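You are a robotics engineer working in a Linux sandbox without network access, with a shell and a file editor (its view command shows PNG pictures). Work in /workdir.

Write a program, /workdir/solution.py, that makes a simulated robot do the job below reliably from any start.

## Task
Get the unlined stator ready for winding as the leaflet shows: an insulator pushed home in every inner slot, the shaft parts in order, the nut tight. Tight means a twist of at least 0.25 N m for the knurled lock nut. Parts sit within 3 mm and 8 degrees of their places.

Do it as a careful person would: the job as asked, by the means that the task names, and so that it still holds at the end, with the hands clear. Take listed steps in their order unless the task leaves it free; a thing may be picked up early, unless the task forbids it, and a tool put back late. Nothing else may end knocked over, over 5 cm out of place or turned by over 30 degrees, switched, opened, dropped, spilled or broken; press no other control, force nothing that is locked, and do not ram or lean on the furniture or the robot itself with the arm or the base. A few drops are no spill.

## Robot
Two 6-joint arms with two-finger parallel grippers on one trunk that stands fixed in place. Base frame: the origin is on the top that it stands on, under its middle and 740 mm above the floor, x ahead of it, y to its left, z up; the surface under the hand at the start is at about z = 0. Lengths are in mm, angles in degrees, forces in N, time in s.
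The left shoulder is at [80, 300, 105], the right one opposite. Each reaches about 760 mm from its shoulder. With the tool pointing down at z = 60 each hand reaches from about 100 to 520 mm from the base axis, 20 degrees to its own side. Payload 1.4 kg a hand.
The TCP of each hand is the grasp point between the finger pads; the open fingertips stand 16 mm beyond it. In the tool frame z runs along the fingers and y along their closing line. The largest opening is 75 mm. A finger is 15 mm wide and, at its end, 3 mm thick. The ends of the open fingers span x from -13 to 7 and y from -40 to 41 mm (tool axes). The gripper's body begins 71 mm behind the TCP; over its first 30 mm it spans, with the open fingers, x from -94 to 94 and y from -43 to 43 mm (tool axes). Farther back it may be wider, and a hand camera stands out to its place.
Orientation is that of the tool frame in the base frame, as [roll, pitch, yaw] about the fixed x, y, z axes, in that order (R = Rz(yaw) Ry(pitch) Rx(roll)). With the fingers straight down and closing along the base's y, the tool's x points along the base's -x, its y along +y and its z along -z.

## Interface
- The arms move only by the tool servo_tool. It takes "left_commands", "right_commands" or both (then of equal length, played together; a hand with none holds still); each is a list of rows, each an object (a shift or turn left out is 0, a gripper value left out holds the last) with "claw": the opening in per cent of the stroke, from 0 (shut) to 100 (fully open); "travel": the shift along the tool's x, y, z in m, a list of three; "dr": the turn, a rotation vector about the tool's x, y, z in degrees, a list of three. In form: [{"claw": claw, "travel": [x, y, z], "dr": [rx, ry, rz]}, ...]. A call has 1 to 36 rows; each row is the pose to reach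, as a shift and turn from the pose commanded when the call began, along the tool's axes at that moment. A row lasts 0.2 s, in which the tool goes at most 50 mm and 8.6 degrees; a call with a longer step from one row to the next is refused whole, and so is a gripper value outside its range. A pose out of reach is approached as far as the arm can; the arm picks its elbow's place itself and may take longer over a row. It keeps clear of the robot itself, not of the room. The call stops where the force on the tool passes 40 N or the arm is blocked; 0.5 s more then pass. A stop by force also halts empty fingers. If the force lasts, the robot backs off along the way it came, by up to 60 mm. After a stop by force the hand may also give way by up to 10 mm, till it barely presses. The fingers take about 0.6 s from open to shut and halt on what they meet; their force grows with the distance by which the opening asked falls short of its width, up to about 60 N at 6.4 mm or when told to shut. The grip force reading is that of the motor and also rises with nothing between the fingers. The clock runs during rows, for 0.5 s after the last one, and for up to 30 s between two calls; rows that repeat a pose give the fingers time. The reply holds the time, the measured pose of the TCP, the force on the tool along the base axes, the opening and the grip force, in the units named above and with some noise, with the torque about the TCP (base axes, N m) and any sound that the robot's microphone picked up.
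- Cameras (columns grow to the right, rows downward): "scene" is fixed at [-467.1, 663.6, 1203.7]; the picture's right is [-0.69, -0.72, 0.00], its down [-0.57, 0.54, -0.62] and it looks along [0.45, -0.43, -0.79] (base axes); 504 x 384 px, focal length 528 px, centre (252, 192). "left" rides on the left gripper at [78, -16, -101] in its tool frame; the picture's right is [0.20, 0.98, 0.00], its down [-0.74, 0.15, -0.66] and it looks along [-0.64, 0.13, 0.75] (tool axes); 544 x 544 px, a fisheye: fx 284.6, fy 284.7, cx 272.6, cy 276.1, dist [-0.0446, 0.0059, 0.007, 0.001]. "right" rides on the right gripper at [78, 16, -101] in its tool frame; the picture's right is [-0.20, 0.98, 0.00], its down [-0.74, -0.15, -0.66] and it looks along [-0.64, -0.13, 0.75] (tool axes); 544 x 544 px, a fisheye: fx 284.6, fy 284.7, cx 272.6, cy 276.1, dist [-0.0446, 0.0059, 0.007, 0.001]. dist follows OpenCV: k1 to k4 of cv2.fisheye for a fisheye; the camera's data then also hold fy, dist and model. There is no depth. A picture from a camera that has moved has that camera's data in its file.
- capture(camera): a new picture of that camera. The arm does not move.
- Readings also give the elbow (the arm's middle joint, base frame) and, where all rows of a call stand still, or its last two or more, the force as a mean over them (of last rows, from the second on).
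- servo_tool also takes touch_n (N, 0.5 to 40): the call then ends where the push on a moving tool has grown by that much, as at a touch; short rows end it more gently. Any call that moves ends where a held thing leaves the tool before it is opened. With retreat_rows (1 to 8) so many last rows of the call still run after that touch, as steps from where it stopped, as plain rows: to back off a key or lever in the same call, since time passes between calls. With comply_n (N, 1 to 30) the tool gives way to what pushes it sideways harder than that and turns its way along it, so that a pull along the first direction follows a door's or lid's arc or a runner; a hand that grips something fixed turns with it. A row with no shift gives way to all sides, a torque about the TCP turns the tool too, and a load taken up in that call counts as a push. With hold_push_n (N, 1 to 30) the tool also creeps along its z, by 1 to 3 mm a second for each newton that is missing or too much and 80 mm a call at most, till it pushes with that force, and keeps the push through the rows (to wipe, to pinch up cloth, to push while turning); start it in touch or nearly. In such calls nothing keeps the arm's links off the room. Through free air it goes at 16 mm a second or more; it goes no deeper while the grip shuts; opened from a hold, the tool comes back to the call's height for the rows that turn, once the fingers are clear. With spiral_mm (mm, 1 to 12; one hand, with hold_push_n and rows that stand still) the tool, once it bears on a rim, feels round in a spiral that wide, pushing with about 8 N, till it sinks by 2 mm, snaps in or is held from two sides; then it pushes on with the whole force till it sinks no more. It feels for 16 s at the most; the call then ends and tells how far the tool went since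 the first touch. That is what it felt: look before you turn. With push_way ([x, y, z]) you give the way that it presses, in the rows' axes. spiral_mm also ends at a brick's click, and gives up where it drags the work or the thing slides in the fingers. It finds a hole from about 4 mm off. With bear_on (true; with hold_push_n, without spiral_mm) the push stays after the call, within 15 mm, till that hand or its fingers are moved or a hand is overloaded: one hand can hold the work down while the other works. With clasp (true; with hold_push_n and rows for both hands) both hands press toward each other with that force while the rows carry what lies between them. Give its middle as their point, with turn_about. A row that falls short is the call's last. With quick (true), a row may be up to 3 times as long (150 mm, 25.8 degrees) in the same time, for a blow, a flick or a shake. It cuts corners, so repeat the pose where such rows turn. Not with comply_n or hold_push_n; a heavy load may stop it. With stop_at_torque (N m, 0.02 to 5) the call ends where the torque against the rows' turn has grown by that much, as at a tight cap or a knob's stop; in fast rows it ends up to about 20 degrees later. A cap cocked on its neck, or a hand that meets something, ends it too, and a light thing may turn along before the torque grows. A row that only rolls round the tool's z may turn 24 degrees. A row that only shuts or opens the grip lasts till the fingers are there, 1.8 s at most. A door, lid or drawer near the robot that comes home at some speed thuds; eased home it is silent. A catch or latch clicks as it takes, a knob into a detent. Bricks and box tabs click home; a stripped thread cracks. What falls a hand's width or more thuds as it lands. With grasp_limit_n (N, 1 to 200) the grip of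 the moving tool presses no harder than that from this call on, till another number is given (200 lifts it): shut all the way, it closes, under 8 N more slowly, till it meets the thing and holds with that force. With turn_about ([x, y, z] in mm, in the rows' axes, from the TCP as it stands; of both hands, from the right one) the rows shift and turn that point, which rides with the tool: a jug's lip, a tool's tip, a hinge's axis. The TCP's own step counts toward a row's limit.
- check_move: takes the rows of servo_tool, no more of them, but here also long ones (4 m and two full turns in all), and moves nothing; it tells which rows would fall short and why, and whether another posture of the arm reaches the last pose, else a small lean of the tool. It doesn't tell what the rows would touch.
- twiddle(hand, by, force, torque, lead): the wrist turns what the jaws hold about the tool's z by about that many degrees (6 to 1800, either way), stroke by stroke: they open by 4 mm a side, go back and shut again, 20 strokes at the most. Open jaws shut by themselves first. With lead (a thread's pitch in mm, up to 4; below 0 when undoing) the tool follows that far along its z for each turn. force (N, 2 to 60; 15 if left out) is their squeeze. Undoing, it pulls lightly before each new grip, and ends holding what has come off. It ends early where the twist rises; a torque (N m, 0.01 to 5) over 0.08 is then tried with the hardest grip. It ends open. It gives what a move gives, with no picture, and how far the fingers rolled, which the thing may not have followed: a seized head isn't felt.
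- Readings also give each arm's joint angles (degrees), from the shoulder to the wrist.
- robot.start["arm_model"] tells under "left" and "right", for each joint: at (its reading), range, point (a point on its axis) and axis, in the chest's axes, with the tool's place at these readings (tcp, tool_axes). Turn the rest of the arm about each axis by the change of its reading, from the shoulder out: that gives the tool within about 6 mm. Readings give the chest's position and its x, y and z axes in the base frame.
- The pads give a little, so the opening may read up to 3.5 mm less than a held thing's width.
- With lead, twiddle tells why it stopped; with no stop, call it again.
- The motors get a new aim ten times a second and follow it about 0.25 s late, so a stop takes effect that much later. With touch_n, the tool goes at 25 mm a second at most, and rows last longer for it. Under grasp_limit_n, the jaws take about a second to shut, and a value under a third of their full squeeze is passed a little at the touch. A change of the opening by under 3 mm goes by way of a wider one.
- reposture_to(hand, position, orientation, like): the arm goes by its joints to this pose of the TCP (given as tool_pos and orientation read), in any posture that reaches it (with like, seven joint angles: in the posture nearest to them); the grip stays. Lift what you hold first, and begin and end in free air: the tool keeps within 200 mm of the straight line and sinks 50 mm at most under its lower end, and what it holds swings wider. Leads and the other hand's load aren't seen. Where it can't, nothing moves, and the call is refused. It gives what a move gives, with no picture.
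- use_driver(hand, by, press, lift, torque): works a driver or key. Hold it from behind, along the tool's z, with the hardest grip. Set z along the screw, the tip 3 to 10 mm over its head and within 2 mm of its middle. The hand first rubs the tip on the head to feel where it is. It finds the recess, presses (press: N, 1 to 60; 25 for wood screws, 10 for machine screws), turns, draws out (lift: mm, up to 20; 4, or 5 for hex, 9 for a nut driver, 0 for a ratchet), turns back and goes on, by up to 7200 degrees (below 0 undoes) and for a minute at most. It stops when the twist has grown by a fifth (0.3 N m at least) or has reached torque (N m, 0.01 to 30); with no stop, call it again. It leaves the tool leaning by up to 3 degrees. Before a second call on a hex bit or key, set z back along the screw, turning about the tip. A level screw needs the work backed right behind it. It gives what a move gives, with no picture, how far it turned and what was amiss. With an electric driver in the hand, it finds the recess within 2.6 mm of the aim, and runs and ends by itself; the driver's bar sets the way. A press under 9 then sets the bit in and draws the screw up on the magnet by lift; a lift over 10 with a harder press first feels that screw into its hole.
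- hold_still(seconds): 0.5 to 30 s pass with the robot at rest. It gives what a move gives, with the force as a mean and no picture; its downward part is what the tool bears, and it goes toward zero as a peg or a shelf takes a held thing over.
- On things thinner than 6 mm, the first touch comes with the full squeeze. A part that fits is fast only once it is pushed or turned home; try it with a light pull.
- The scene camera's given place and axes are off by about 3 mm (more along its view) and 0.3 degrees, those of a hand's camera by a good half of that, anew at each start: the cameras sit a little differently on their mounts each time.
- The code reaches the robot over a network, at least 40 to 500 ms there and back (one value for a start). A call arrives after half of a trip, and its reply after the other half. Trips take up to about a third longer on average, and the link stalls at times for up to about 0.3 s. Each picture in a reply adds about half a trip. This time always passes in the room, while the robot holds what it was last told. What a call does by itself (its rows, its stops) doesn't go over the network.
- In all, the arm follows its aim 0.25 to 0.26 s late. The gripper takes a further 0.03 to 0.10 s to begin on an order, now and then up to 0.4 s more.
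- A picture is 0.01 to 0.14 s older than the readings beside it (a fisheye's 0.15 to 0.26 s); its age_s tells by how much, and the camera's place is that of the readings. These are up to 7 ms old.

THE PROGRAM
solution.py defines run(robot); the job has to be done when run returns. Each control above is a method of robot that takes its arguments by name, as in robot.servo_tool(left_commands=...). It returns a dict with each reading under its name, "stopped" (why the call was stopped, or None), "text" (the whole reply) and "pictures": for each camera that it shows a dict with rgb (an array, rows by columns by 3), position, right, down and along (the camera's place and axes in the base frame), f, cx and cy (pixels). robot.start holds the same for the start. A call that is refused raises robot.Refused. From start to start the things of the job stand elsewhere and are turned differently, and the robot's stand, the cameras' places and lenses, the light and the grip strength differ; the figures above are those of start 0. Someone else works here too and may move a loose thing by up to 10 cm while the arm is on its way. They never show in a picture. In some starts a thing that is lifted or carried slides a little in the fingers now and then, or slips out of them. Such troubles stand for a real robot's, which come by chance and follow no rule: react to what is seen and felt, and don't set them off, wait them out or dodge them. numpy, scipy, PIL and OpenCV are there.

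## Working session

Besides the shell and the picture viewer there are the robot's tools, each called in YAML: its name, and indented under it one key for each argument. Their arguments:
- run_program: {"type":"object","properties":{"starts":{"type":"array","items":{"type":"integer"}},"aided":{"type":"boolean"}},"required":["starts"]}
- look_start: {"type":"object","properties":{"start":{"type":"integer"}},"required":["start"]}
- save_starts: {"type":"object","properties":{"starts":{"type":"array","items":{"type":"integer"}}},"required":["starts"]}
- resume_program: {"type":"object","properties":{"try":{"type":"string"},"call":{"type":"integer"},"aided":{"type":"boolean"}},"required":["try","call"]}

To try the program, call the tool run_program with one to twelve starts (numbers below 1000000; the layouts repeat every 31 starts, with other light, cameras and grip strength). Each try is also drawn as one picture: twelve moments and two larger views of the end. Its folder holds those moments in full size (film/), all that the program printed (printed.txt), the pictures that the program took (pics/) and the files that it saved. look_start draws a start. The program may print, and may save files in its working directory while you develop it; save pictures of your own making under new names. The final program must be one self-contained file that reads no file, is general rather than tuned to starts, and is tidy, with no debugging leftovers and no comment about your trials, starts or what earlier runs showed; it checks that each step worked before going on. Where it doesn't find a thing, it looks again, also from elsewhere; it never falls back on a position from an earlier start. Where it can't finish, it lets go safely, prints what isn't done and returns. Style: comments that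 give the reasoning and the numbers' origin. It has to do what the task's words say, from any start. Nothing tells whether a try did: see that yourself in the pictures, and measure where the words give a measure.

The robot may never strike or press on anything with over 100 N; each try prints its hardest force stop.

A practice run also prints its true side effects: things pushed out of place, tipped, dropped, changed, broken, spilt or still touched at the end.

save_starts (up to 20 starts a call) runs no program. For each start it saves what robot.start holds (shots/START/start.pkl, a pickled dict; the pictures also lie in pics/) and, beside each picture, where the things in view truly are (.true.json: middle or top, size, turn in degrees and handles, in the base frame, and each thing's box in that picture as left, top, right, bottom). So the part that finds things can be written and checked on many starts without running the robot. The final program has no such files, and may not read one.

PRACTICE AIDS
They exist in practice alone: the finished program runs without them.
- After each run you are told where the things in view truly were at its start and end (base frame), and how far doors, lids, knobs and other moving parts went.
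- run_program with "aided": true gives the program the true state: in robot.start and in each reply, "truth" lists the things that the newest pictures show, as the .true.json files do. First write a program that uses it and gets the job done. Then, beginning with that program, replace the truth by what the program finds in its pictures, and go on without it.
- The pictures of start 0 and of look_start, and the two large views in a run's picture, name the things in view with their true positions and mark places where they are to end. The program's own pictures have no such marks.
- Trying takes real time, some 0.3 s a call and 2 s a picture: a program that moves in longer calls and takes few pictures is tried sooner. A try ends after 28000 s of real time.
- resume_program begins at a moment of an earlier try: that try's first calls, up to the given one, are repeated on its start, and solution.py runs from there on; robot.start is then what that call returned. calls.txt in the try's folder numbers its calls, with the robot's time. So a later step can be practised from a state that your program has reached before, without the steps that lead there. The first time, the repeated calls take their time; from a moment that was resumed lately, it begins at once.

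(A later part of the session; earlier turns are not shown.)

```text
truly, at the start (base frame, mm): slot insulator middle [322.0, 314.0, 16.0], turned -76.0 degrees; slot insulator middle [383.0, 287.0, 16.0], turned 68.0 degrees; slot insulator middle [174.0, 276.0, 16.0], turned -117.0 degrees; slot insulator middle [348.0, 179.0, 6.0], turned -65.0 degrees; slot insulator middle [272.0, 176.0, 16.0], turned -46.0 degrees; slot insulator middle [410.0, 95.0, 16.0], turned 47.0 degrees; slot insulator middle [159.0, 47.0, 16.0], turned 20.0 degrees; slot insulator middle [170.0, -188.0, 16.0], turned 36.0 degrees; slot insulator middle [413.0, -227.0, 16.0], turned -94.0 degrees; slot insulator middle [227.0, -252.0, 28.0], turned -2.0 degrees; slot insulator middle [226.0, -286.0, 28.0], turned -2.0 degrees; slot insulator middle [299.0, -312.0, 16.0], turned -43.0 degrees; slot insulator middle [373.0, -328.0, 16.0], turned 110.0 degrees; red hub guard middle [411.0, 178.0, 6.0], turned 78.0 degrees; brass shaft spacer middle [64.0, 120.0, 17.0], turned 47.0 degrees; green index plate middle [120.0, 34.0, 5.0], turned 41.0 degrees
truly, at the end (base frame, mm): slot insulator middle [240.0, -19.0, 73.0], turned -169.0 degrees; slot insulator middle [305.0, 31.0, 73.0], turned 63.0 degrees; slot insulator middle [321.0, 18.0, 73.0], turned 37.0 degrees; slot insulator middle [264.0, -51.0, 73.0], turned -117.0 degrees; slot insulator middle [284.0, -56.0, 73.0], turned -91.0 degrees; slot insulator middle [285.0, 36.0, 73.0], turned 89.0 degrees; slot insulator middle [329.0, -1.0, 73.0], turned 13.0 degrees; slot insulator middle [248.0, -38.0, 73.0], turned -142.0 degrees; slot insulator middle [329.0, -21.0, 73.0], turned -14.0 degrees; slot insulator middle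 [320.0, -39.0, 73.0], turned -39.0 degrees; slot insulator middle [249.0, 20.0, 73.0], turned 141.0 degrees; slot insulator middle [240.0, 1.0, 73.0], turned 167.0 degrees; slot insulator middle [265.0, 32.0, 73.0], turned 115.0 degrees; slot insulator middle [304.0, -52.0, 73.0], turned -65.0 degrees; red hub guard middle [284.0, -10.0, 84.0], turned 51.0 degrees; brass shaft spacer middle [285.0, -10.0, 107.0], turned -9.0 degrees
 0.3 -0.2 -0.   0.1]
    650 settle 1.33 [ 0.2  0.2 -0.2  0.1  0.1  0.1] [ 0.  -0.6  0.3 -0.2 -0.   0.1]
    654 wind 9 False 0.12 0.08 [-0.5 -1.2 -0.4] 34.3
    655 wind 18 False 0.08 0.08 [-1.7 -0.3 -0.6] 34.3
    656 wind 27 False 0.03 0.08 [-1.6  0.9 -1.2] 34.3
    660 wind 9 False 0.12 0.08 [-0.6  0.5 -0. ] 35.7
    661 wind 18 False 0.12 0.1 [-0.8  0.5 -0.2] 35.7
    662 wind 27 False 0.07 0.12 [-0.7  0.9 -0.6] 35.8
    666 wind 9 False 0.11 0.1 [-0.6 -0.5 -0.2] 35.0
    667 wind 18 False 0.08 0.11 [-1.5 -0.2 -0.3] 34.5
    668 wind 27 False 0.1 0.1 [-1.5  1.2 -0.9] 34.4
    672 wind 9 False 0.1 0.1 [-0.6 -0.6  0.4] 35.6
    673 wind 18 False 0.09 0.1 [-1.2 -0.3  0.6] 35.3
    674 wind 27 False 0.1 0.1 [-1.3  0.9  0.2] 35.3
    678 wind 9 False 0.12 0.1 [-0.5  0.6  0.6] 34.9
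    679 wind 18 False 0.12 0.1 [-0.4  0.6  0.5] 34.9
    680 wind 27 False 0.07 0.1 [-0.5  0.5  0.2] 35.1
    684 wind 9 False 0.07 0.1 [-0.4 -0.6 -0.2] 35.0
    685 wind 18 False 0.09 0.1 [-1.5 -0.  -0.2] 34.9
    686 wind 27 False 0.06 0.1 [-1.6  1.  -0.5] 34.5
    690 wind 9 False 0.04 0.1 [-0.3  0.1  0.5] 35.7
    691 wind 18 False 0.09 0.09 [-0.4  0.6  0.5] 35.7
    692 wind 27 False 0.1 0.09 [-0.4  0.8 -0.2] 35.7
    697 wind 9 False 0.08 0.09 [-0.3  0.6 -0.4] 34.0
    698 wind 18 False 0.12 0.09 [-0.6  0.8 -0.5] 34.0
    699 wind 27 False 0.1 0.09 [-0.1  0.4 -0.9] 34.0
    703 wind 9 False 0.11 0.1 [-0.5  0.4 -0.4] 35.6
    704 wind 18 False 0.11 0.1 [-0.7  0.6 -0.5] 35.6
    705 wind 27 False 0.11 0.1 [-0.8  0.9 -1. ] 35.6
    709 wind 9 False 0.07 0.1 [-0.1  2.3  0.6] 34.2
    710 wind 18 False 0.07 0.1 [1.  1.9 0.8] 34.2
    711 wind 27 False 0.1 0.1 [ 1.3 -0.1 -0.1] 34.2
    716 wind 9 False 0.07 0.1 [-0.4  0.2  0.1] 35.4
    717 wind 18 False 0.06 0.1 [-1.1  0.5 -0.1] 35.4
    718 wind 27 False 0.07 0.1 [-0.9  0.8 -0.9] 35.5
    723 wind 9 False 0.09 0.09 [-0.4  0.9  1.1] 34.6
    724 wind 18 False 0.1 0.09 [-0.4  0.9  1.1] 34.3
    725 wind 27 False 0.11 0.09 [-0.2  0.7  0.2] 34.4
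    729 wind 9 False 0.09 0.1 [-0.1  0.5  2.5] 35.3
    730 wind 18 False 0.06 0.09 [-0.3  0.6  2.7] 35.3
    731 wind 27 False 0.06 0.09 [-0.6  0.8  1.5] 34.6
    736 wind 9 False 0.38 0.09 [-0.3 -0.8 -1.3] 34.0
    740 wind 1 True 0.35 0.09 [2.2 2.4 0.3] 35.2
    741 wind 2 True 0.47 0.09 [2.7 2.  0.1] 35.2
    742 wind 3 True 0.58 0.09 [ 2.2  1.2 -0.3] 35.2
    754 inspect 3 [[-0.7 -0.3 -1. ]
 [-1.3  0.8 -0.8]
 [-0.7  0.2 -0.7]]
    754 nut height 0.77 -2.0
END [] 1234.0 cpu 94 07:37:39

start 57: the program ran to its end; ended at 1487 s after 985 calls; force stops 0; side effects: none; picture: runs/028_start57/film.png
truly, at the start (base frame, mm): slot insulator middle [309.0, 209.0, 16.0], turned 62.0 degrees; slot insulator middle [139.0, 156.0, 16.0], turned -58.0 degrees; slot insulator middle [301.0, 114.0, 16.0], turned 175.0 degrees; slot insulator middle [238.0, 107.0, 28.0], turned 2.0 degrees; slot insulator middle [187.0, 53.0, 16.0], turned 12.0 degrees; slot insulator middle [167.0, 6.0, 16.0], turned -60.0 degrees; slot insulator middle [391.0, -34.0, 16.0], turned -2.0 degrees; slot insulator middle [231.0, -274.0, 28.0], turned 0.0 degrees; slot insulator middle [231.0, -308.0, 28.0], turned 0.0 degrees; slot insulator middle [231.0, -342.0, 28.0], turned 0.0 degrees; slot insulator middle [272.0, -380.0, 16.0], turned -90.0 degrees; slot insulator middle [342.0, -396.0, 16.0], turned 160.0 degrees; slot insulator middle [261.0, -440.0, 16.0], turned 115.0 degrees; red hub guard middle [323.0, 29.0, 6.0], turned 25.0 degrees; brass shaft spacer middle [401.0, 175.0, 17.0], turned -124.0 degrees; green index plate middle [392.0, -242.0, 5.0], turned -176.0 degrees
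truly, at the end (base frame, mm): slot insulator middle [284.0, -155.0, 73.0], turned -91.0 degrees; slot insulator middle [306.0, -69.0, 73.0], turned 64.0 degrees; slot insulator middle [272.0, 227.0, 16.0], turned -146.0 degrees; slot insulator middle [304.0, -151.0, 73.0], turned -66.0 degrees; slot insulator middle [330.0, -101.0, 73.0], turned 11.0 degrees; slot insulator middle [266.0, -68.0, 73.0], turned 114.0 degrees; slot insulator middle [240.0, -118.0, 73.0], turned -167.0 degrees; slot insulator middle [286.0, -64.0, 73.0], turned 88.0 degrees; slot insulator middle [330.0, -121.0, 73.0], turned -15.0 degrees; slot insulator middle [322.0, -82.0, 73.0], turned 37.0 degrees; slot insulator middle [250.0, -80.0, 73.0], turned 139.0 degrees; slot insulator middle [241.0, -98.0, 73.0], turned 165.0 degrees; slot insulator middle [264.0, -150.0, 73.0], turned -119.0 degrees; red hub guard middle [323.0, 29.0, 6.0], turned 25.0 degrees; brass shaft spacer middle [401.0, 175.0, 17.0], turned -124.0 degrees; green index plate middle [392.0, -242.0, 5.0], turned -176.0 degrees
4]
    658 settle 2.6 [ 0.1 -0.5  0.1  0.4 -0.   0.1] [ 0.1  0.2  0.1 -0.7  0.1 -0.1]
    659 settle 0.15 [ 0.   0.1 -0.1  0.2  0.1 -0. ] [ 0.1 -0.1  0.1 -0.5  0.1 -0. ]
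    660 width 13.7 14.8
    664 lock 13 [0.7 0.4 0.7]
    667 lock 13 [0.6 0.2 0.6]
    667 in hand 0.64 [-1.2 -0.3 -0.1  0.   0.7 -0. ]
    669 settle 1.3 [ 0.  -0.3  0.4 -0.4 -0.2  0.1] [ 0.1 -0.1  0.1 -0.4  0.1 -0. ]
    670 settle 4.1 [-0.1 -0.5 -0.1  0.4 -0.1  0.1] [ 0.1 -0.3  0.3 -0.7 -0.1  0. ]
    671 settle 0.89 [-0.  -0.4  0.6 -0.4  0.1 -0.2] [ 0.1 -0.5  0.2 -0.4 -0.1  0.1]
    672 upright [-0.5 -0.2 -7.7  0.3 -0.3 -0.3]
    673 down [-0.7  0.4 -8.4  0.1  0.  -0.1]
    677 pushed [ 2.7  0.3 -3.3] 5.98 left -3.28
STEP n=678 t=1116 insulator [186.1 229.   16. ] up left yaw -90 lean 0 -> ('bench', array([139.8,  89.8,   0. ]), 'up')
    681 match 0.85
    681 close look True [-0.3 -0.   0.   0.   0.   2.6]
    683 settle 1.83 [ 0.2  0.8 -0.7  0.4  0.2  0.1] [ 0.  -0.6  0.3 -0.5 -0.1  0. ]
    684 settle 0.74 [ 0.2 -0.1  0.2 -0.1  0.   0.3] [ 0.2 -0.1 -0.1 -0.3  0.   0.1]
    685 width 22.3 23.6
    689 in hand 0.39 [ 0.3 -0.3 -0.2 -1.2  0.  -0. ]
    691 settle 1.78 [-0.1 -0.3  0.4 -0.1  0.1 -0.1] [ 0.2 -0.2 -0.1 -0.3  0.   0.1]
    692 put down [-0.9 -0.6 -0.7 -0.   0.1 -0.1]
STEP n=695 t=1151 insulator [135.1  91.4  16. ] up right yaw 13 lean 12 -> 10
    700 match 0.88
    700 close look True [0.1 3.3 0.  0.  0.  0. ]
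    702 settle 3.21 [ 0.1 -0.1  0.6 -0.2  0.1  0.1] [-0.1  0.2 -0.2 -0.5 -0.  -0.2]
    703 settle 1.48 [ 0.1  0.4 -0.3  0.2 -0.2  0.2] [-0.1  0.1  0.2 -0.6  0.  -0.1]
    704 width 14.3 14.79
    708 lock 14 [-0.4  0.9  0.4]
    711 lock 13 [-0.5  0.8  0.4]
    711 in hand 0.67 [-0.5 -0.4 -0.4  0.2 -0.7 -0. ]
    713 settle 1.44 [-0.  -0.4  0.  -0.  -0.1 -0.2] [-0.   0.2  0.1 -0.5 -0.  -0.1]
    714 settle 1.12 [-0.  -0.1 -0.1  0.3 -0.   0.1] [-0.1 -0.   0.1 -0.5 -0.1 -0.2]
    715 upright [-0.  -0.5 -5.5 -0.  -0.3  0.3]
    716 down [ -0.   -0.9 -12.1  -0.4  -0.2   0.3]
    720 pushed [ 1.8  0.1 -1. ] 0.09 left -0.98
no insulator is within reach
    809 MISHAP no insulator is within reach
no insulator is within reach
    897 MISHAP no insulator is within reach
no insulator is within reach
    985 MISHAP no insulator is within reach
CAP ['line 1 of the slots', 'push the insulators home', 'put on the red hub guard', 'put on the brass spacer', 'put on the green index plate', 'put on the black collar', 'put on the lock nut', 'tighten the nut'] 1487.2 cpu 151 07:21:07

start 58: the program ran to its end; ended at 1821 s after 850 calls; force stops 0; side effects: none; picture: runs/028_start58/film.png
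truly, at the start (base frame, mm): slot insulator middle [275.0, 351.0, 16.0], turned -39.0 degrees; slot insulator middle [320.0, 304.0, 16.0], turned 161.0 degrees; slot insulator middle [276.0, 275.0, 16.0], turned 179.0 degrees; slot insulator middle [163.0, 204.0, 16.0], turned 149.0 degrees; slot insulator middle [277.0, 187.0, 16.0], turned -156.0 degrees; slot insulator middle [231.0, 154.0, 28.0], turned 0.0 degrees; slot insulator middle [289.0, 126.0, 16.0], turned -61.0 degrees; slot insulator middle [362.0, -132.0, 16.0], turned -10.0 degrees; slot insulator middle [184.0, -173.0, 16.0], turned 26.0 degrees; slot insulator middle [368.0, -197.0, 16.0], turned -151.0 degrees; slot insulator middle [236.0, -247.0, 28.0], turned 1.0 degrees; slot insulator middle [292.0, -251.0, 6.0], turned -72.0 degrees; slot insulator middle [290.0, -311.0, 16.0], turned -58.0 degrees; slot insulator middle [251.0, -407.0, 16.0], turned -157.0 degrees; red hub guard middle [136.0, 90.0, 6.0], turned 94.0 degrees; brass shaft spacer middle [407.0, 91.0, 17.0], turned -135.0 degrees
truly, at the end (base frame, mm): slot insulator middle [307.0, 31.0, 73.0], turned 60.0 degrees; slot insulator middle [268.0, 33.0, 73.0], turned 113.0 degrees; slot insulator middle [248.0, -36.0, 73.0], turned -145.0 degrees; slot insulator middle [319.0, -40.0, 73.0], turned -42.0 degrees; slot insulator middle [288.0, 36.0, 73.0], turned 87.0 degrees; slot insulator middle [240.0, -17.0, 73.0], turned -170.0 degrees; slot insulator middle [283.0, -55.0, 73.0], turned -94.0 degrees; slot insulator middle [329.0, -22.0, 73.0], turned -16.0 degrees; slot insulator middle [330.0, -2.0, 73.0], turned 10.0 degrees; slot insulator middle [263.0, -50.0, 73.0], turned -119.0 degrees; slot insulator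 middle [241.0, 3.0, 73.0], turned 164.0 degrees; slot insulator middle [322.0, 17.0, 73.0], turned 35.0 degrees; slot insulator middle [251.0, 21.0, 73.0], turned 139.0 degrees; red hub guard middle [285.0, -9.0, 84.0], turned -151.0 degrees; brass shaft spacer middle [285.0, -9.0, 107.0], turned -109.0 degrees; green index plate middle [285.0, -10.0, 129.0], turned -55.0 degrees
 744 wind 9 False 0.1 0.07 [-0.3 -0.8  3.8] 35.5
    745 wind 18 False 0.12 0.09 [-1.2  0.   3.2] 35.5
    746 wind 22 False 0.07 0.1 [-1.5  1.   3. ] 35.6
    750 wind 9 False 0.11 0.09 [0.  0.2 3.1] 34.3
    751 wind 18 False 0.11 0.1 [-0.2  0.5  2.7] 34.2
    752 wind 22 False 0.1 0.11 [-0.1  0.6  2.5] 34.2
    756 wind 9 False 0.13 0.1 [ 0.3 -0.1  3.8] 35.8
    757 wind 18 False 0.1 0.11 [-0.5  0.4  3.2] 35.8
    758 wind 22 False 0.08 0.1 [-0.3  0.6  3. ] 35.8
    762 wind 9 False 0.07 0.1 [0.1 0.1 3.3] 35.1
    763 wind 18 False 0.11 0.1 [-0.3 -0.1  2.8] 34.9
    764 wind 22 False 0.08 0.1 [-1.5  1.   2.6] 34.3
    769 wind 9 False 0.1 0.1 [0.3 0.2 4.3] 35.5
    770 wind 18 False 0.12 0.1 [0.  0.5 3.9] 35.5
    771 wind 22 False 0.08 0.1 [-0.2  0.7  3.5] 35.5
    775 wind 9 False 0.08 0.1 [0.2 0.5 4.8] 35.5
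    776 wind 18 False 0.1 0.1 [0.2 0.4 4.6] 35.5
    777 wind 22 False 0.05 0.1 [0.2 0.4 4.5] 35.5
    781 wind 9 False 0.12 0.1 [0.3 0.1 2.8] 34.2
    782 wind 18 False 0.1 0.1 [-0.2  0.4  2.5] 34.2
    783 wind 22 False 0.09 0.1 [-0.5  0.5  2.4] 34.2
    787 wind 9 False 0.11 0.1 [0.4 0.  2.8] 35.4
    788 wind 18 False 0.11 0.1 [0.  0.3 2.2] 35.4
    789 wind 22 False 0.06 0.1 [-0.3  0.5  2.1] 35.4
    793 wind 9 False 0.09 0.1 [ 0.  -0.4  3.1] 35.3
    794 wind 18 False 0.08 0.1 [-0.6  0.4  2.8] 35.1
    795 wind 22 False 0.07 0.1 [-0.5  0.7  2.3] 35.1
    799 wind 9 False 0.11 0.1 [0.6 0.2 4. ] 34.3
    800 wind 18 False 0.11 0.1 [-0.   0.2  3.5] 33.9
    801 wind 22 False 0.11 0.1 [-0.1  0.5  3.4] 33.9
    805 wind 9 False 0.1 0.1 [0.  0.2 3.4] 35.5
    806 wind 18 False 0.12 0.1 [-0.1  0.3  2.9] 35.6
    807 wind 22 False 0.08 0.1 [-0.4  0.6  2.4] 35.6
    811 wind 9 False 0.08 0.1 [0.5 0.6 3.3] 35.0
    812 wind 18 False 0.06 0.1 [0.1 0.4 2.4] 34.4
    813 wind 22 False 0.07 0.1 [0.4 0.3 2.3] 34.4
    817 wind 9 False 0.09 0.1 [-0.3 -0.5  2.9] 35.1
    818 wind 18 False 0.08 0.1 [-0.8  0.3  2.2] 35.1
    819 wind 22 False 0.09 0.1 [-0.9  0.8  1.9] 35.1
    824 wind 9 False 0.07 0.1 [-0.3 -0.3  3.9] 35.4
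    825 wind 18 False 0.09 0.09 [-1.   0.3  2.9] 35.3
    826 wind 22 False 0.02 0.09 [-0.9  0.9  2.3] 35.3
    830 wind 9 False 0.09 0.09 [0.4 0.7 4.2] 34.1
    831 wind 18 False 0.32 0.09 [0.4 1.3 3.7] 34.2
    835 wind 1 True 0.4 0.09 [ 2.1 -1.   2.7] 33.5
    836 wind 2 True 0.56 0.09 [ 1.5 -1.2  2.8] 33.5
    848 inspect 3 [[ 0.3  1.1 -5.5]
 [-0.6  0.6 -5.4]
 [-0.6  0.9 -5.2]]
    848 nut height 0.79 -2.0
END [] 1820.9 cpu 89 07:53:31

start 59: the program ran to its end; ended at 825 s after 513 calls; force stops 0; side effects: none; picture: runs/028_start59/film.png
truly, at the start (base frame, mm): slot insulator middle [199.0, 372.0, 16.0], turned 102.0 degrees; slot insulator middle [302.0, 324.0, 16.0], turned -72.0 degrees; slot insulator middle [236.0, 239.0, 28.0], turned 2.0 degrees; slot insulator middle [77.0, 129.0, 16.0], turned -8.0 degrees; slot insulator middle [323.0, 189.0, 16.0], turned 93.0 degrees; slot insulator middle [155.0, 145.0, 16.0], turned -139.0 degrees; slot insulator middle [154.0, 109.0, 16.0], turned -10.0 degrees; slot insulator middle [388.0, -142.0, 16.0], turned 41.0 degrees; slot insulator middle [237.0, -165.0, 28.0], turned 1.0 degrees; slot insulator middle [187.0, -219.0, 16.0], turned -147.0 degrees; slot insulator middle [238.0, -233.0, 28.0], turned 1.0 degrees; slot insulator middle [333.0, -270.0, 16.0], turned -160.0 degrees; slot insulator middle [290.0, -306.0, 16.0], turned -29.0 degrees; slot insulator middle [165.0, -376.0, 16.0], turned 161.0 degrees; red hub guard middle [45.0, 162.0, 6.0], turned 89.0 degrees; brass shaft spacer middle [158.0, -5.0, 17.0], turned 94.0 degrees
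truly, at the end (base frame, mm): slot insulator middle [306.0, 31.0, 73.0], turned 64.0 degrees; slot insulator middle [248.0, -38.0, 73.0], turned -142.0 degrees; slot insulator middle [284.0, -56.0, 73.0], turned -91.0 degrees; slot insulator middle [320.0, -40.0, 73.0], turned -39.0 degrees; slot insulator middle [240.0, -20.0, 73.0], turned -168.0 degrees; slot insulator middle [264.0, -51.0, 73.0], turned -116.0 degrees; slot insulator middle [266.0, 31.0, 73.0], turned 115.0 degrees; slot insulator middle [330.0, -1.0, 73.0], turned 12.0 degrees; slot insulator middle [250.0, 19.0, 73.0], turned 141.0 degrees; slot insulator middle [322.0, 18.0, 73.0], turned 38.0 degrees; slot insulator middle [241.0, 1.0, 73.0], turned 166.0 degrees; slot insulator middle [329.0, -22.0, 73.0], turned -15.0 degrees; slot insulator middle [286.0, 35.0, 73.0], turned 89.0 degrees; red hub guard middle [45.0, 162.0, 6.0], turned 89.0 degrees; brass shaft spacer middle [158.0, -5.0, 17.0], turned 94.0 degrees; green index plate middle [327.0, -332.0, 5.0], turned 102.0 degrees
    0.]), 'up')
    494 barred left [101.8 -20.9 135.7  66.6  92.6 -31. ] [ 62.9 166.8  65.2]
the left arm would come too near the robot itself
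    494 MISHAP the left arm would come too near the robot itself
STEP n=494 t=756 red hub guard [ 46.7 164.    6. ] up left yaw 0 lean 4 -> ('bench', array([ 128., -112.,    0.]), 'up')
    495 barred left [ 99.6 -24.7 137.3  65.5  90.4 -33.1] [ 63.2 167.7  64.9]
the left arm would come too near the robot itself
    495 MISHAP the left arm would come too near the robot itself
STEP n=495 t=756 red hub guard [ 46.7 164.    6. ] up left yaw 0 lean 6 -> ('bench', array([ 128., -112.,    0.]), 'up')
    496 barred left [104.7 -15.  133.   68.8  95.4 -28. ] [ 62.3 165.4  66.7]
the left arm would come too near the robot itself
    496 MISHAP the left arm would come too near the robot itself
STEP n=496 t=756 red hub guard [ 46.7 164.    6. ] up left yaw 0 lean 12 -> ('bench', array([176., -76.,   0.]), 'up')
    499 match 1.02
    499 close look True [-0.8  1.4  0.   0.   0.   0. ]
    500 barred left [ 94.7  -3.5 133.6  63.4  93.   -2.1] [ 59.5 168.4  33.4]
the left arm would come too near the robot itself
    500 MISHAP the left arm would come too near the robot itself
STEP n=501 t=795 red hub guard [ 45.9 165.4   6. ] up left yaw 0 lean 8 -> ('bench', array([ 128., -112.,    0.]), 'up')
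    502 barred left [ 98.1 -30.2 139.1  64.7  87.9 -34.3] [ 60.4 169.4  67. ]
the left arm would come too near the robot itself
    502 MISHAP the left arm would come too near the robot itself
STEP n=503 t=802 red hub guard [ 45.9 165.4   6. ] up left yaw 0 lean 8 -> ('bench', array([ 128., -112.,    0.]), 'up')
    506 match 1.01
    506 close look True [ 0.9 -1.4  0.   0.   0.   0. ]
    507 barred left [ 95.9 -25.5 143.5  55.7  90.5 -37.6] [ 73.6 155.1  38.9]
the left arm would come too near the robot itself
    507 MISHAP the left arm would come too near the robot itself
STEP n=508 t=814 red hub guard [ 46.8 164.    6. ] up left yaw 0 lean 4 -> ('bench', array([ 128., -112.,    0.]), 'up')
    511 match 1.01
    511 close look True [-0.7 -0.2  0.   0.   0.   0. ]
    512 barred left [100.5 -22.4 144.3  54.9  90.4 -32.1] [ 59.4 162.4  28.8]
the left arm would come too near the robot itself
    512 MISHAP the left arm would come too near the robot itself
CAP ['put on the red hub guard', 'put on the brass spacer', 'put on the green index plate', 'put on the black collar', 'put on the lock nut', 'tighten the nut'] 824.7 cpu 116 06:59:43

start 61: the program ran to its end; ended at 1349 s after 808 calls; force stops 0; side effects: none; picture: runs/028_start61/film.png
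truly, at the start (base frame, mm): slot insulator middle [395.0, 394.0, 28.0], turned 159.0 degrees; slot insulator middle [274.0, 370.0, 16.0], turned -8.0 degrees; slot insulator middle [289.0, 322.0, 16.0], turned -86.0 degrees; slot insulator middle [337.0, 291.0, 16.0], turned 151.0 degrees; slot insulator middle [360.0, 242.0, 16.0], turned -151.0 degrees; slot insulator middle [150.0, -3.0, 16.0], turned -81.0 degrees; slot insulator middle [270.0, -40.0, 16.0], turned -149.0 degrees; slot insulator middle [231.0, -74.0, 28.0], turned 0.0 degrees; slot insulator middle [231.0, -108.0, 28.0], turned 0.0 degrees; slot insulator middle [180.0, -134.0, 16.0], turned 83.0 degrees; slot insulator middle [231.0, -176.0, 28.0], turned 0.0 degrees; slot insulator middle [231.0, -210.0, 28.0], turned 0.0 degrees; red hub guard middle [378.0, 401.0, 6.0], turned -7.0 degrees; brass shaft spacer middle [111.0, 484.0, 17.0], turned 83.0 degrees; green index plate middle [437.0, -198.0, 5.0], turned -71.0 degrees; black shaft collar middle [143.0, 142.0, 10.0], turned 54.0 degrees
truly, at the end (base frame, mm): slot insulator middle [247.0, 64.0, 73.0], turned -144.0 degrees; slot insulator middle [268.0, 133.0, 73.0], turned 113.0 degrees; slot insulator middle [263.0, 50.0, 73.0], turned -119.0 degrees; slot insulator middle [288.0, 136.0, 73.0], turned 87.0 degrees; slot insulator middle [251.0, 121.0, 73.0], turned 138.0 degrees; slot insulator middle [329.0, 78.0, 73.0], turned -16.0 degrees; slot insulator middle [302.0, 48.0, 73.0], turned -68.0 degrees; slot insulator middle [282.0, 45.0, 73.0], turned -93.0 degrees; slot insulator middle [307.0, 131.0, 73.0], turned 61.0 degrees; slot insulator middle [241.0, 103.0, 73.0], turned 164.0 degrees; slot insulator middle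 [240.0, 83.0, 73.0], turned -171.0 degrees; slot insulator middle [319.0, 60.0, 73.0], turned -43.0 degrees; red hub guard middle [285.0, 91.0, 84.0], turned -62.0 degrees; brass shaft spacer middle [285.0, 91.0, 107.0], turned 28.0 degrees; green index plate middle [285.0, 91.0, 129.0], turned -81.0 degrees; black shaft collar middle [285.0, 91.0, 144.0], turned -1.0 degrees
3 0.08 [ 1.  -1.5 -0.4] 35.5
    707 wind 18 False 0.13 0.08 [-0.4 -2.  -0.8] 35.5
    708 wind 26 False 0.1 0.08 [-1.1 -1.8 -1. ] 35.5
    712 wind 9 False 0.13 0.13 [ 1.5 -1.7 -0.9] 35.0
    713 wind 18 False 0.12 0.13 [ 0.1 -2.8 -1.4] 35.0
    714 wind 26 False 0.1 0.13 [-1.2 -1.9 -1.4] 35.0
    719 wind 9 False 0.11 0.12 [ 1.3 -1.7 -0.8] 34.0
    720 wind 18 False 0.1 0.12 [-0.1 -2.9 -1.3] 34.0
    721 wind 26 False 0.1 0.11 [-1.4 -2.1 -1.1] 34.0
    725 wind 9 False 0.11 0.11 [ 0.5 -1.2 -1.1] 35.3
    726 wind 18 False 0.08 0.11 [-0.2 -1.7 -1.7] 35.6
    727 wind 26 False 0.08 0.11 [-1.1 -1.2 -2.1] 35.2
    731 wind 9 False 0.13 0.11 [ 1.8 -1.9 -1.4] 35.6
    732 wind 18 False 0.11 0.11 [ 0.3 -2.7 -1.8] 35.6
    733 wind 26 False 0.11 0.11 [-1.5 -2.  -2. ] 35.6
    737 wind 9 False 0.15 0.11 [ 1.  -1.5 -0.2] 35.2
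    738 wind 18 False 0.09 0.11 [ 0.  -2.1 -0.7] 35.2
    739 wind 26 False 0.15 0.11 [-1.  -1.8 -1.1] 34.8
    743 wind 9 False 0.1 0.11 [ 2.  -2.  -1.2] 34.2
    744 wind 18 False 0.09 0.11 [ 0.2 -3.1 -1.8] 34.2
    745 wind 26 False 0.05 0.11 [-1.4 -2.2 -1.9] 34.2
    749 wind 9 False 0.12 0.11 [ 2.8 -2.2  0.1] 35.4
    750 wind 18 False 0.09 0.11 [ 0.6 -3.6 -0.4] 35.3
    751 wind 26 False 0.11 0.11 [-2.1 -3.3 -0.9] 35.2
    755 wind 9 False 0.1 0.11 [ 1.8 -2.  -0.4] 35.3
    756 wind 18 False 0.09 0.11 [ 0.  -2.9 -0.7] 35.3
    757 wind 26 False 0.13 0.11 [-1.4 -2.4 -0.7] 35.3
    761 wind 9 False 0.12 0.11 [ 0.7 -1.4  0.6] 34.0
    762 wind 18 False 0.06 0.11 [-0.1 -1.8  0.1] 34.4
    763 wind 26 False 0.1 0.11 [-0.9 -1.5 -0.2] 34.5
    767 wind 9 False 0.1 0.11 [ 1.6 -1.7 -1.1] 35.2
    768 wind 18 False 0.09 0.1 [ 0.3 -2.8 -2.1] 34.0
    769 wind 26 False 0.1 0.1 [-1.5 -2.1 -2.1] 34.0
    774 wind 9 False 0.11 0.1 [ 0.2 -1.4  0.4] 35.7
    775 wind 18 False 0.13 0.1 [-0.6 -1.8 -0.4] 35.6
    776 wind 26 False 0.04 0.1 [-0.8 -1.1 -1. ] 34.8
    780 wind 9 False 0.13 0.1 [ 1.9 -1.8  0.9] 35.4
    781 wind 18 False 0.15 0.1 [ 0.9 -2.4  0.3] 35.5
    782 wind 26 False 0.1 0.11 [-1.5 -1.9 -0.3] 35.5
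    786 wind 9 False 0.13 0.1 [ 2.3 -2.2  2.3] 35.2
    787 wind 18 False 0.09 0.11 [ 1.2 -4.7 -1.5] 34.8
    788 wind 26 False 0.27 0.1 [-1.4 -1.9 -1.9] 34.3
    792 wind 1 True 0.05 0.11 [ 1.3 -0.  -2.1] 33.6
    793 wind 2 True 0.39 0.11 [ 1.1 -0.6 -2.3] 33.7
    794 wind 3 True 0.55 0.11 [ 1.3 -0.8 -2.3] 33.7
    806 inspect 3 [[ 0.  -0.  -0.3]
 [ 0.2  0.5 -0.2]
 [-0.1  0.8 -0.1]]
    806 nut height 0.72 -1.75
END [] 1348.6 cpu 87 07:40:04
```

```bash
cd /workdir; ls runs | tail -13; for s in 33 42 44 46 49 51 54 55 57 58 59 61; do echo "== $s"; grep -c '^STEP' runs/028_start$s/printed.txt; grep MISHAP runs/028_start$s/printed.txt | cut -c1-170; done
```

```text
027_start60
028_start33
028_start42
028_start44
028_start46
028_start49
028_start51
028_start54
028_start55
028_start57
028_start58
028_start59
028_start61
== 33
16
    263 MISHAP the insulator didn't go into slot 2
    463 MISHAP the left arm stopped: stopped in row 1 (left hand): the held thing left the tool; the commanded pose is now the measured one
    477 MISHAP the jaws didn't close on the insulator
    663 MISHAP no insulator is within reach
    751 MISHAP no insulator is within reach
    839 MISHAP no insulator is within reach
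== 42
22
    408 MISHAP the left arm would come too near the robot itself
== 44
20
    240 MISHAP the insulator didn't go into slot 8
    554 MISHAP the red hub guard didn't go down the shaft
    565 MISHAP the red hub guard didn't go down the shaft
    576 MISHAP the red hub guard didn't go down the shaft
== 46
19
    258 MISHAP the insulator didn't go into slot 2
    300 MISHAP the stator didn't show where it was, and has been looked at again
    439 MISHAP the insulator didn't go into slot 12
    477 MISHAP the insulator didn't go into slot 10
    490 MISHAP the insulator didn't go into slot 10
    645 MISHAP no insulator is to be seen
== 49
23
    413 MISHAP the insulator didn't go into slot 7
== 51
22
    435 MISHAP the stator didn't show where it was, and has been looked at again
== 54
22
    212 MISHAP the insulator didn't go into slot 12
== 55
21
    294 MISHAP the insulator didn't go into slot 4
    571 MISHAP the right arm would come too near the robot itself
    629 MISHAP the nut's thread didn't take
    633 MISHAP the right arm stopped: stopped in row 10 (right hand): the held thing left the tool; the commanded pose is now the measured one
== 57
26
    435 MISHAP the jaws didn't close on the insulator
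    457 MISHAP the jaws didn't close on the insulator
    513 MISHAP the jaws didn't close on the insulator
    523 MISHAP something is in the left hand's way
    533 MISHAP something is in the left hand's way
    555 MISHAP the jaws didn't close on the insulator
    577 MISHAP the jaws didn't close on the insulator
    595 MISHAP the jaws didn't close on the insulator
    614 MISHAP the jaws didn't close on the insulator
    633 MISHAP the jaws didn't close on the insulator
    652 MISHAP the jaws didn't close on the insulator
    809 MISHAP no insulator is within reach
    897 MISHAP no insulator is within reach
    985 MISHAP no insulator is within reach
== 58
22
    190 MISHAP the stator didn't show where it was, and has been looked at again
    305 MISHAP the insulator didn't go into slot 11
    374 MISHAP the insulator didn't go into slot 5
    550 MISHAP the jaws didn't close on the insulator
== 59
27
    166 MISHAP the insulator didn't go into slot 7
    493 MISHAP the left hand has no clear way
    493 MISHAP the left hand has no clear way
    493 MISHAP the left hand has no clear way
    493 MISHAP the left hand has no clear way
    493 MISHAP the left hand has no clear way
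    493 MISHAP the left hand has no clear way
    494 MISHAP the left arm would come too near the robot itself
    495 MISHAP the left arm would come too near the robot itself
    496 MISHAP the left arm would come too near the robot itself
    500 MISHAP the left arm would come too near the robot itself
    502 MISHAP the left arm would come too near the robot itself
    507 MISHAP the left arm would come too near the robot itself
    512 MISHAP the left arm would come too near the robot itself
== 61
20
    430 MISHAP the insulator didn't go into slot 6
    473 MISHAP the insulator didn't go into slot 7
    488 MISHAP the insulator didn't go into slot 7
    679 MISHAP the nut's thread didn't take
```

```bash
cd /workdir; cat dev/steps.py dev/truth.py dev/spy.py dev/load.py dev/off.py; cat tmp/p7.py tmp/sum1.py tmp/q1.py
```

```text
import sys,re,glob
# one line per step of a printed.txt
for pat in sys.argv[1:]:
  pat,*rng=pat.split(':'); lo,hi=(int(rng[0]),int(rng[1])) if rng else (0,99999)
  for d in sorted(glob.glob('/workdir/runs/'+pat)):
    print('==',d.split('/')[-1]); cur=None; out=[]; last=None; rep=0
    for l in open(d+'/printed.txt'):
        l=l.rstrip()
        m=re.match(r'STEP n=(\d+) t=(\d+) (.*?) \[(.*?)\] (\w+) (\w)\w+ yaw (-?\d+) lean (-?\d+) -> (.*)',l)
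        if m:
            p=[round(float(x)) for x in m[4].split()]
            tg=m[9] if len(m[9])<5 else 'bench'+str([round(float(x)) for x in re.findall(r'-?\d+\.?\d*',m[9])[:2]])+('L' if 'lying' in m[9] else '')
            out.append([int(m[1]),'%s t%s %s %s %s%s y%s l%s>%s'%(m[1],m[2],m[3].split()[-1][:3],str(p).replace(' ',''),'LY ' if m[5]!='up' else '',m[6].upper(),m[7],m[8],tg)]); continue
        if not out: continue
        f=lambda s:[float(x) for x in re.findall(r'-?\d+\.?\d*',s)]
        w=l.split()
        if len(w)<2: continue
        if w[0]=='END' or w[0]=='Traceback' or w[0]=='CAP': out.append([out[-1][0],l[:150]]); continue
        a=None
        if w[1]=='match': a='m%.0f'%(float(w[2])*100)
        elif w[1]=='width': a='w%+.1f'%(float(w[2])-float(w[3]))
        elif w[1]=='in' and w[2]=='hand': v=f(l)[1:]; a='h%.0f(%.1f,%.1f,%.1f|%.0f)'%(v[0]*100,v[1],v[2],v[3],max(v[4:],key=abs))
        elif w[1]=='upright': a='u%.1f'%f(l)[3]
        elif w[1]=='wiggled': a='wig%.1f'%f(l)[1]
        elif w[1]=='pushed': a='P%.1f'%f(l)[-1]
        elif w[1]=='put': a='put%s'%f(l)[1:4]
        elif w[1]=='inspect': a='INSP'
        elif w[1]=='stir': a='stir'
        elif w[1]=='found': a='found'
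        elif w[1]=='MISHAP': a='!'+' '.join(w[2:]).replace('the ','').replace('insulator','ins')[:26]+'!'
        if a and not (a==last and a[0]=='!') and len(out[-1][1])<330: out[-1][1]+=' '+a
        if a: last=a
    for n,s in out:
        if lo<=n<=hi: print(s)
import sys
exec(open('/workdir/dev/load.py').read())
# changes in the true state: run[:lo:hi]
pat,*rng=sys.argv[1].split(':'); lo,hi=(int(rng[0]),int(rng[1])) if rng else (0,99999)
L=load('/workdir/runs/'+pat,False); known=[]
for e in L:
    T=e.get('reply',{}).get('truth')
    if not T: continue
    if len(sys.argv)>2 and e['n']==int(sys.argv[2]): print(T)
    new=[]
    for t in T:
        p=np.array(t.get('centre',t.get('top',[0,0,0])),float); name=t.get('name',t.get('thing','?'))
        if not any(n==name and np.linalg.norm(p-q)<2.5 for n,q in known):
            known.append((name,p)); new.append('%s%s/%s'%(name.split()[-1][:3],p.round().astype(int).tolist(),'%d,t%d'%(t.get('yaw',0),t.get('tilt',0))))
    if new and lo<=e['n']<=hi: print(e['n'],' '.join(new).replace(', ',','))
import sys,glob,cv2,numpy as np
exec(open('/workdir/dev/load.py').read())
fs=[]
tag=sys.argv[1]
for r in sys.argv[2:]:
    r,*rng=r.split(':'); lo,hi=(int(rng[0]),int(rng[1])) if rng else (0,9999)
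    for d in sorted(glob.glob('/workdir/runs/'+r)):
        fs+=[f for f in sorted(glob.glob(d+'/spy_*%s*.jpg'%(tag if tag!='all' else ''))) if lo<=int(f.split('spy_')[1][:4])<=hi]
print(len(fs)); sheet([cv2.imread(f) for f in fs[:28]],min(7,len(fs)),rgb=False,scale=0.8 if len(fs)>12 else 1)
import pickle,cv2,numpy as np,glob
np.set_printoptions(suppress=True, precision=2, linewidth=170)
def load(run,pics=True):
    if not isinstance(run,str): run=glob.glob('/workdir/runs/%03d_*'%run)[0]
    out=[];f=open(run+'/log.pkl','rb')
    while True:
        try: e=pickle.load(f)
        except EOFError: break
        if pics:
          for c,p in e.get('reply',{}).get('pictures',{}).items(): p['rgb']=np.ascontiguousarray(cv2.imdecode(p['rgb'],1)[:,:,::-1])
        out.append(e)
    return out
def sheet(ims,cols,path='/workdir/tmp/a.png',scale=1,rgb=True):
    ims=[cv2.resize(i,None,fx=scale,fy=scale,interpolation=cv2.INTER_AREA if scale<1 else cv2.INTER_CUBIC) if scale!=1 else i for i in ims]
    ims=[np.dstack([i]*3) if i.ndim==2 else i for i in ims]
    H=max(i.shape[0] for i in ims);W=max(i.shape[1] for i in ims)
    ims=[np.pad(np.clip(i,0,255).astype(np.uint8),((0,H-i.shape[0]),(0,W-i.shape[1]),(0,0))) for i in ims]
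    while len(ims)%cols: ims.append(ims[0]*0)
    im=np.vstack([np.hstack(ims[i:i+cols]) for i in range(0,len(ims),cols)])
    cv2.imwrite(path,im[:,:,::-1] if rgb else im)
import glob, time, sys, os
for f in sorted(glob.glob('/workdir/src/*.py')) + ['/workdir/dev/load.py']: exec(compile(open(f).read(), f, 'exec'))
class FakeRobot:
    class Refused(Exception): pass
def rebuild(run, cal=True):
    L = load(run); rb = FakeRobot(); rb.start = L[0]['reply']
    arms = [Arm(rb, 'left'), Arm(rb, 'right')]; by = {a.name: a for a in arms}
    views = []; truth = {}
    for i, e in enumerate(L):
        for t in e.get('reply', {}).get('truth', []): truth[(t['name'], tuple(t['centre']))] = t
        if e['call'] == 'note' and 'stance' in e:
            n, q, way = e['stance']; a = by[n]
            v = View(L[i - 1]['reply']['pictures'][n], a, Stance(a.side, q, way)); v.truth = L[i - 1]['reply'].get('truth'); views.append(v)
    f = run + '/cal2.pkl'
    if not os.path.exists(f):
        stator = None; S = []
        for v in views:
            st = search_stator(v, stator)
            if st is not None: stator = st; S.append(Sighting(v, stator))
        stator = calibrate(arms, stator, S)
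        pickle.dump(([a.model.errors for a in arms], stator.p, stator.R), open(f, 'wb'))
    E, p, R = pickle.load(open(f, 'rb'))
    for a, e in zip(arms, E): a.model = ArmModel(a.side, e)
    for v in views: v.pose = v.stance.camera(v.arm.model)
    return arms, Pose(p, R), views, list(truth.values())
RUNS = sorted(glob.glob('/workdir/runs/015_start*'), key=lambda r: int(r.split('start')[1]))
KIND = {'slot i': INSULATOR, 'red hu': GUARD, 'brass ': SPACER, 'green ': PLATE, 'black ': COLLAR, 'knurle': NUT}
def kind(t): return KIND.get(t['name'][:6]) if t.get('size',[99]*3)[2] < 50 else None
def overlay(v, shape, pose, half=40, k=3, color=(255, 0, 255), base=None):
    u = np.round(v.pixels(pose.out(shape.middle))) if base is None else base
    im = cv2.resize(cv2.getRectSubPix(v.rgb, (2 * half + 1,) * 2, tuple(map(float, np.clip(u, 0, 543)))), None, fx=k, fy=k, interpolation=cv2.INTER_CUBIC)
    P, N = outline(v, shape, pose); ok = v.shows(pose.out(P))
    for p, o in zip((v.pixels(pose.out(P)) - u + half + 0.5) * k - 0.5, ok): cv2.circle(im, tuple(np.round(p).astype(int)), 1 if k > 2 else 0, color if o else (255, 255, 0), -1)
    return im
def put(im, s): cv2.putText(im, s, (2, 12), 0, 0.42, (255, 255, 0)); return im
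def scene_of(run, stator):
    k, P, clear, racks, boards, behind = pickle.load(open(run + '/scene.pkl', 'rb'))
    sc = Scene(stator); sc.clear, sc.behind, sc.boards = clear, behind, boards; sc.racks = [Pose(*r) for r in racks]
    sc.things = [Thing((SHAFT_PARTS + [INSULATOR])[i], Pose(p, R), f) for i, (p, R, f) in zip(k, P)]
    return sc
def gname(shape, g):
    R = g.tool.R; return 'g%d(yaw %d lean %d)' % (grasps(shape).index(g), heading(-R[:, 0]), math.degrees(math.acos(-R[2, 2])))

_ALL = SHAFT_PARTS + [INSULATOR]
def log(*a): pass
def spy(*a): pass
class _A: pass
def notes(pattern, tag):
    """(run, n, view, shape, pose, truth) for each spy note."""
    for run in sorted(glob.glob('/workdir/runs/' + pattern)):
        L = load(run, pics=False); last = None
        for e in L:
            if e['call'] == 'capture': last = e
            if e['call'] == 'note' and e.get('tag') == tag and 'cam' in e:
                a = _A(); a.name = e['arm']; a.side = 1 if a.name == 'left' else -1; a.model = ArmModel(a.side, e['errors']); a.opening = e['opening']
                p = dict(last['reply']['pictures'][a.name]); p['rgb'] = np.ascontiguousarray(cv2.imdecode(p['rgb'], 1)[:, :, ::-1])
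                v = View(p, a, Stance(a.side, HOME, np.zeros(6))); v.pose = Pose(*e['cam']); shape = _ALL[e['shape']]; pose = Pose(*e['pose']); v.note = e
                c = pose.out(shape.middle); tr = [t for t in last['reply'].get('truth', []) if norm(t['centre'] - c) < 12]
                yield os.path.basename(run), e['n'], v, shape, pose, tr[0] if tr else None
exec(open('tmp/p6.py').read().split("if __name__=='__main__':\n  runs")[0])
for r in sys.argv[1:]:
    print('start'+r); dry(*from_state('tmp/st_%s.pkl'%r)); sys.stdout.flush()
import sys,re
for l in sys.stdin:
    if l.startswith('  '):
        p=l.split('|'); print(p[0].split()[:2], 'relays',sum('bench' in x for x in p), 'turnpush',sum('push' in x for x in p), [x.strip()[:90] for x in p if re.search('STUCK|NOROUTE|DARING|NOPUSH|OTHER',x)])
    else: print(l.strip(),end=' ')
exec(open('tmp/p6.py').read().split("if __name__=='__main__':\n  runs")[0])
def last_state(run): return max(glob.glob(run+'/state_*.pkl'),key=lambda f:int(f.split('_')[-1][:-4]))
def gd(g):
    R=g.tool.R; return '%d/%d'%(heading(-R[:,0]),round(math.degrees(math.acos(-R[2,2]))))
def draw(sc,path='tmp/a.png',extra=(),k=1.0):
    im=cv2.resize((sc.clear[::-1,::-1]*60+40).astype(np.uint8),None,fx=4*k,fy=4*k,interpolation=cv2.INTER_NEAREST); im=np.dstack([im]*3)
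    P=lambda p:(int((MAP[0,-1,1]-p[1]+2)*k),int((MAP[-1,0,0]-p[0]+2)*k))
    for p in sc.obstacles(): cv2.circle(im,P(p),1,(int(min(255,p[2])),150,int(max(0,255-2*p[2]))),-1)
    for p in extra: cv2.circle(im,P(p),5,(255,255,255),1)
    cv2.imwrite(path,im)
```

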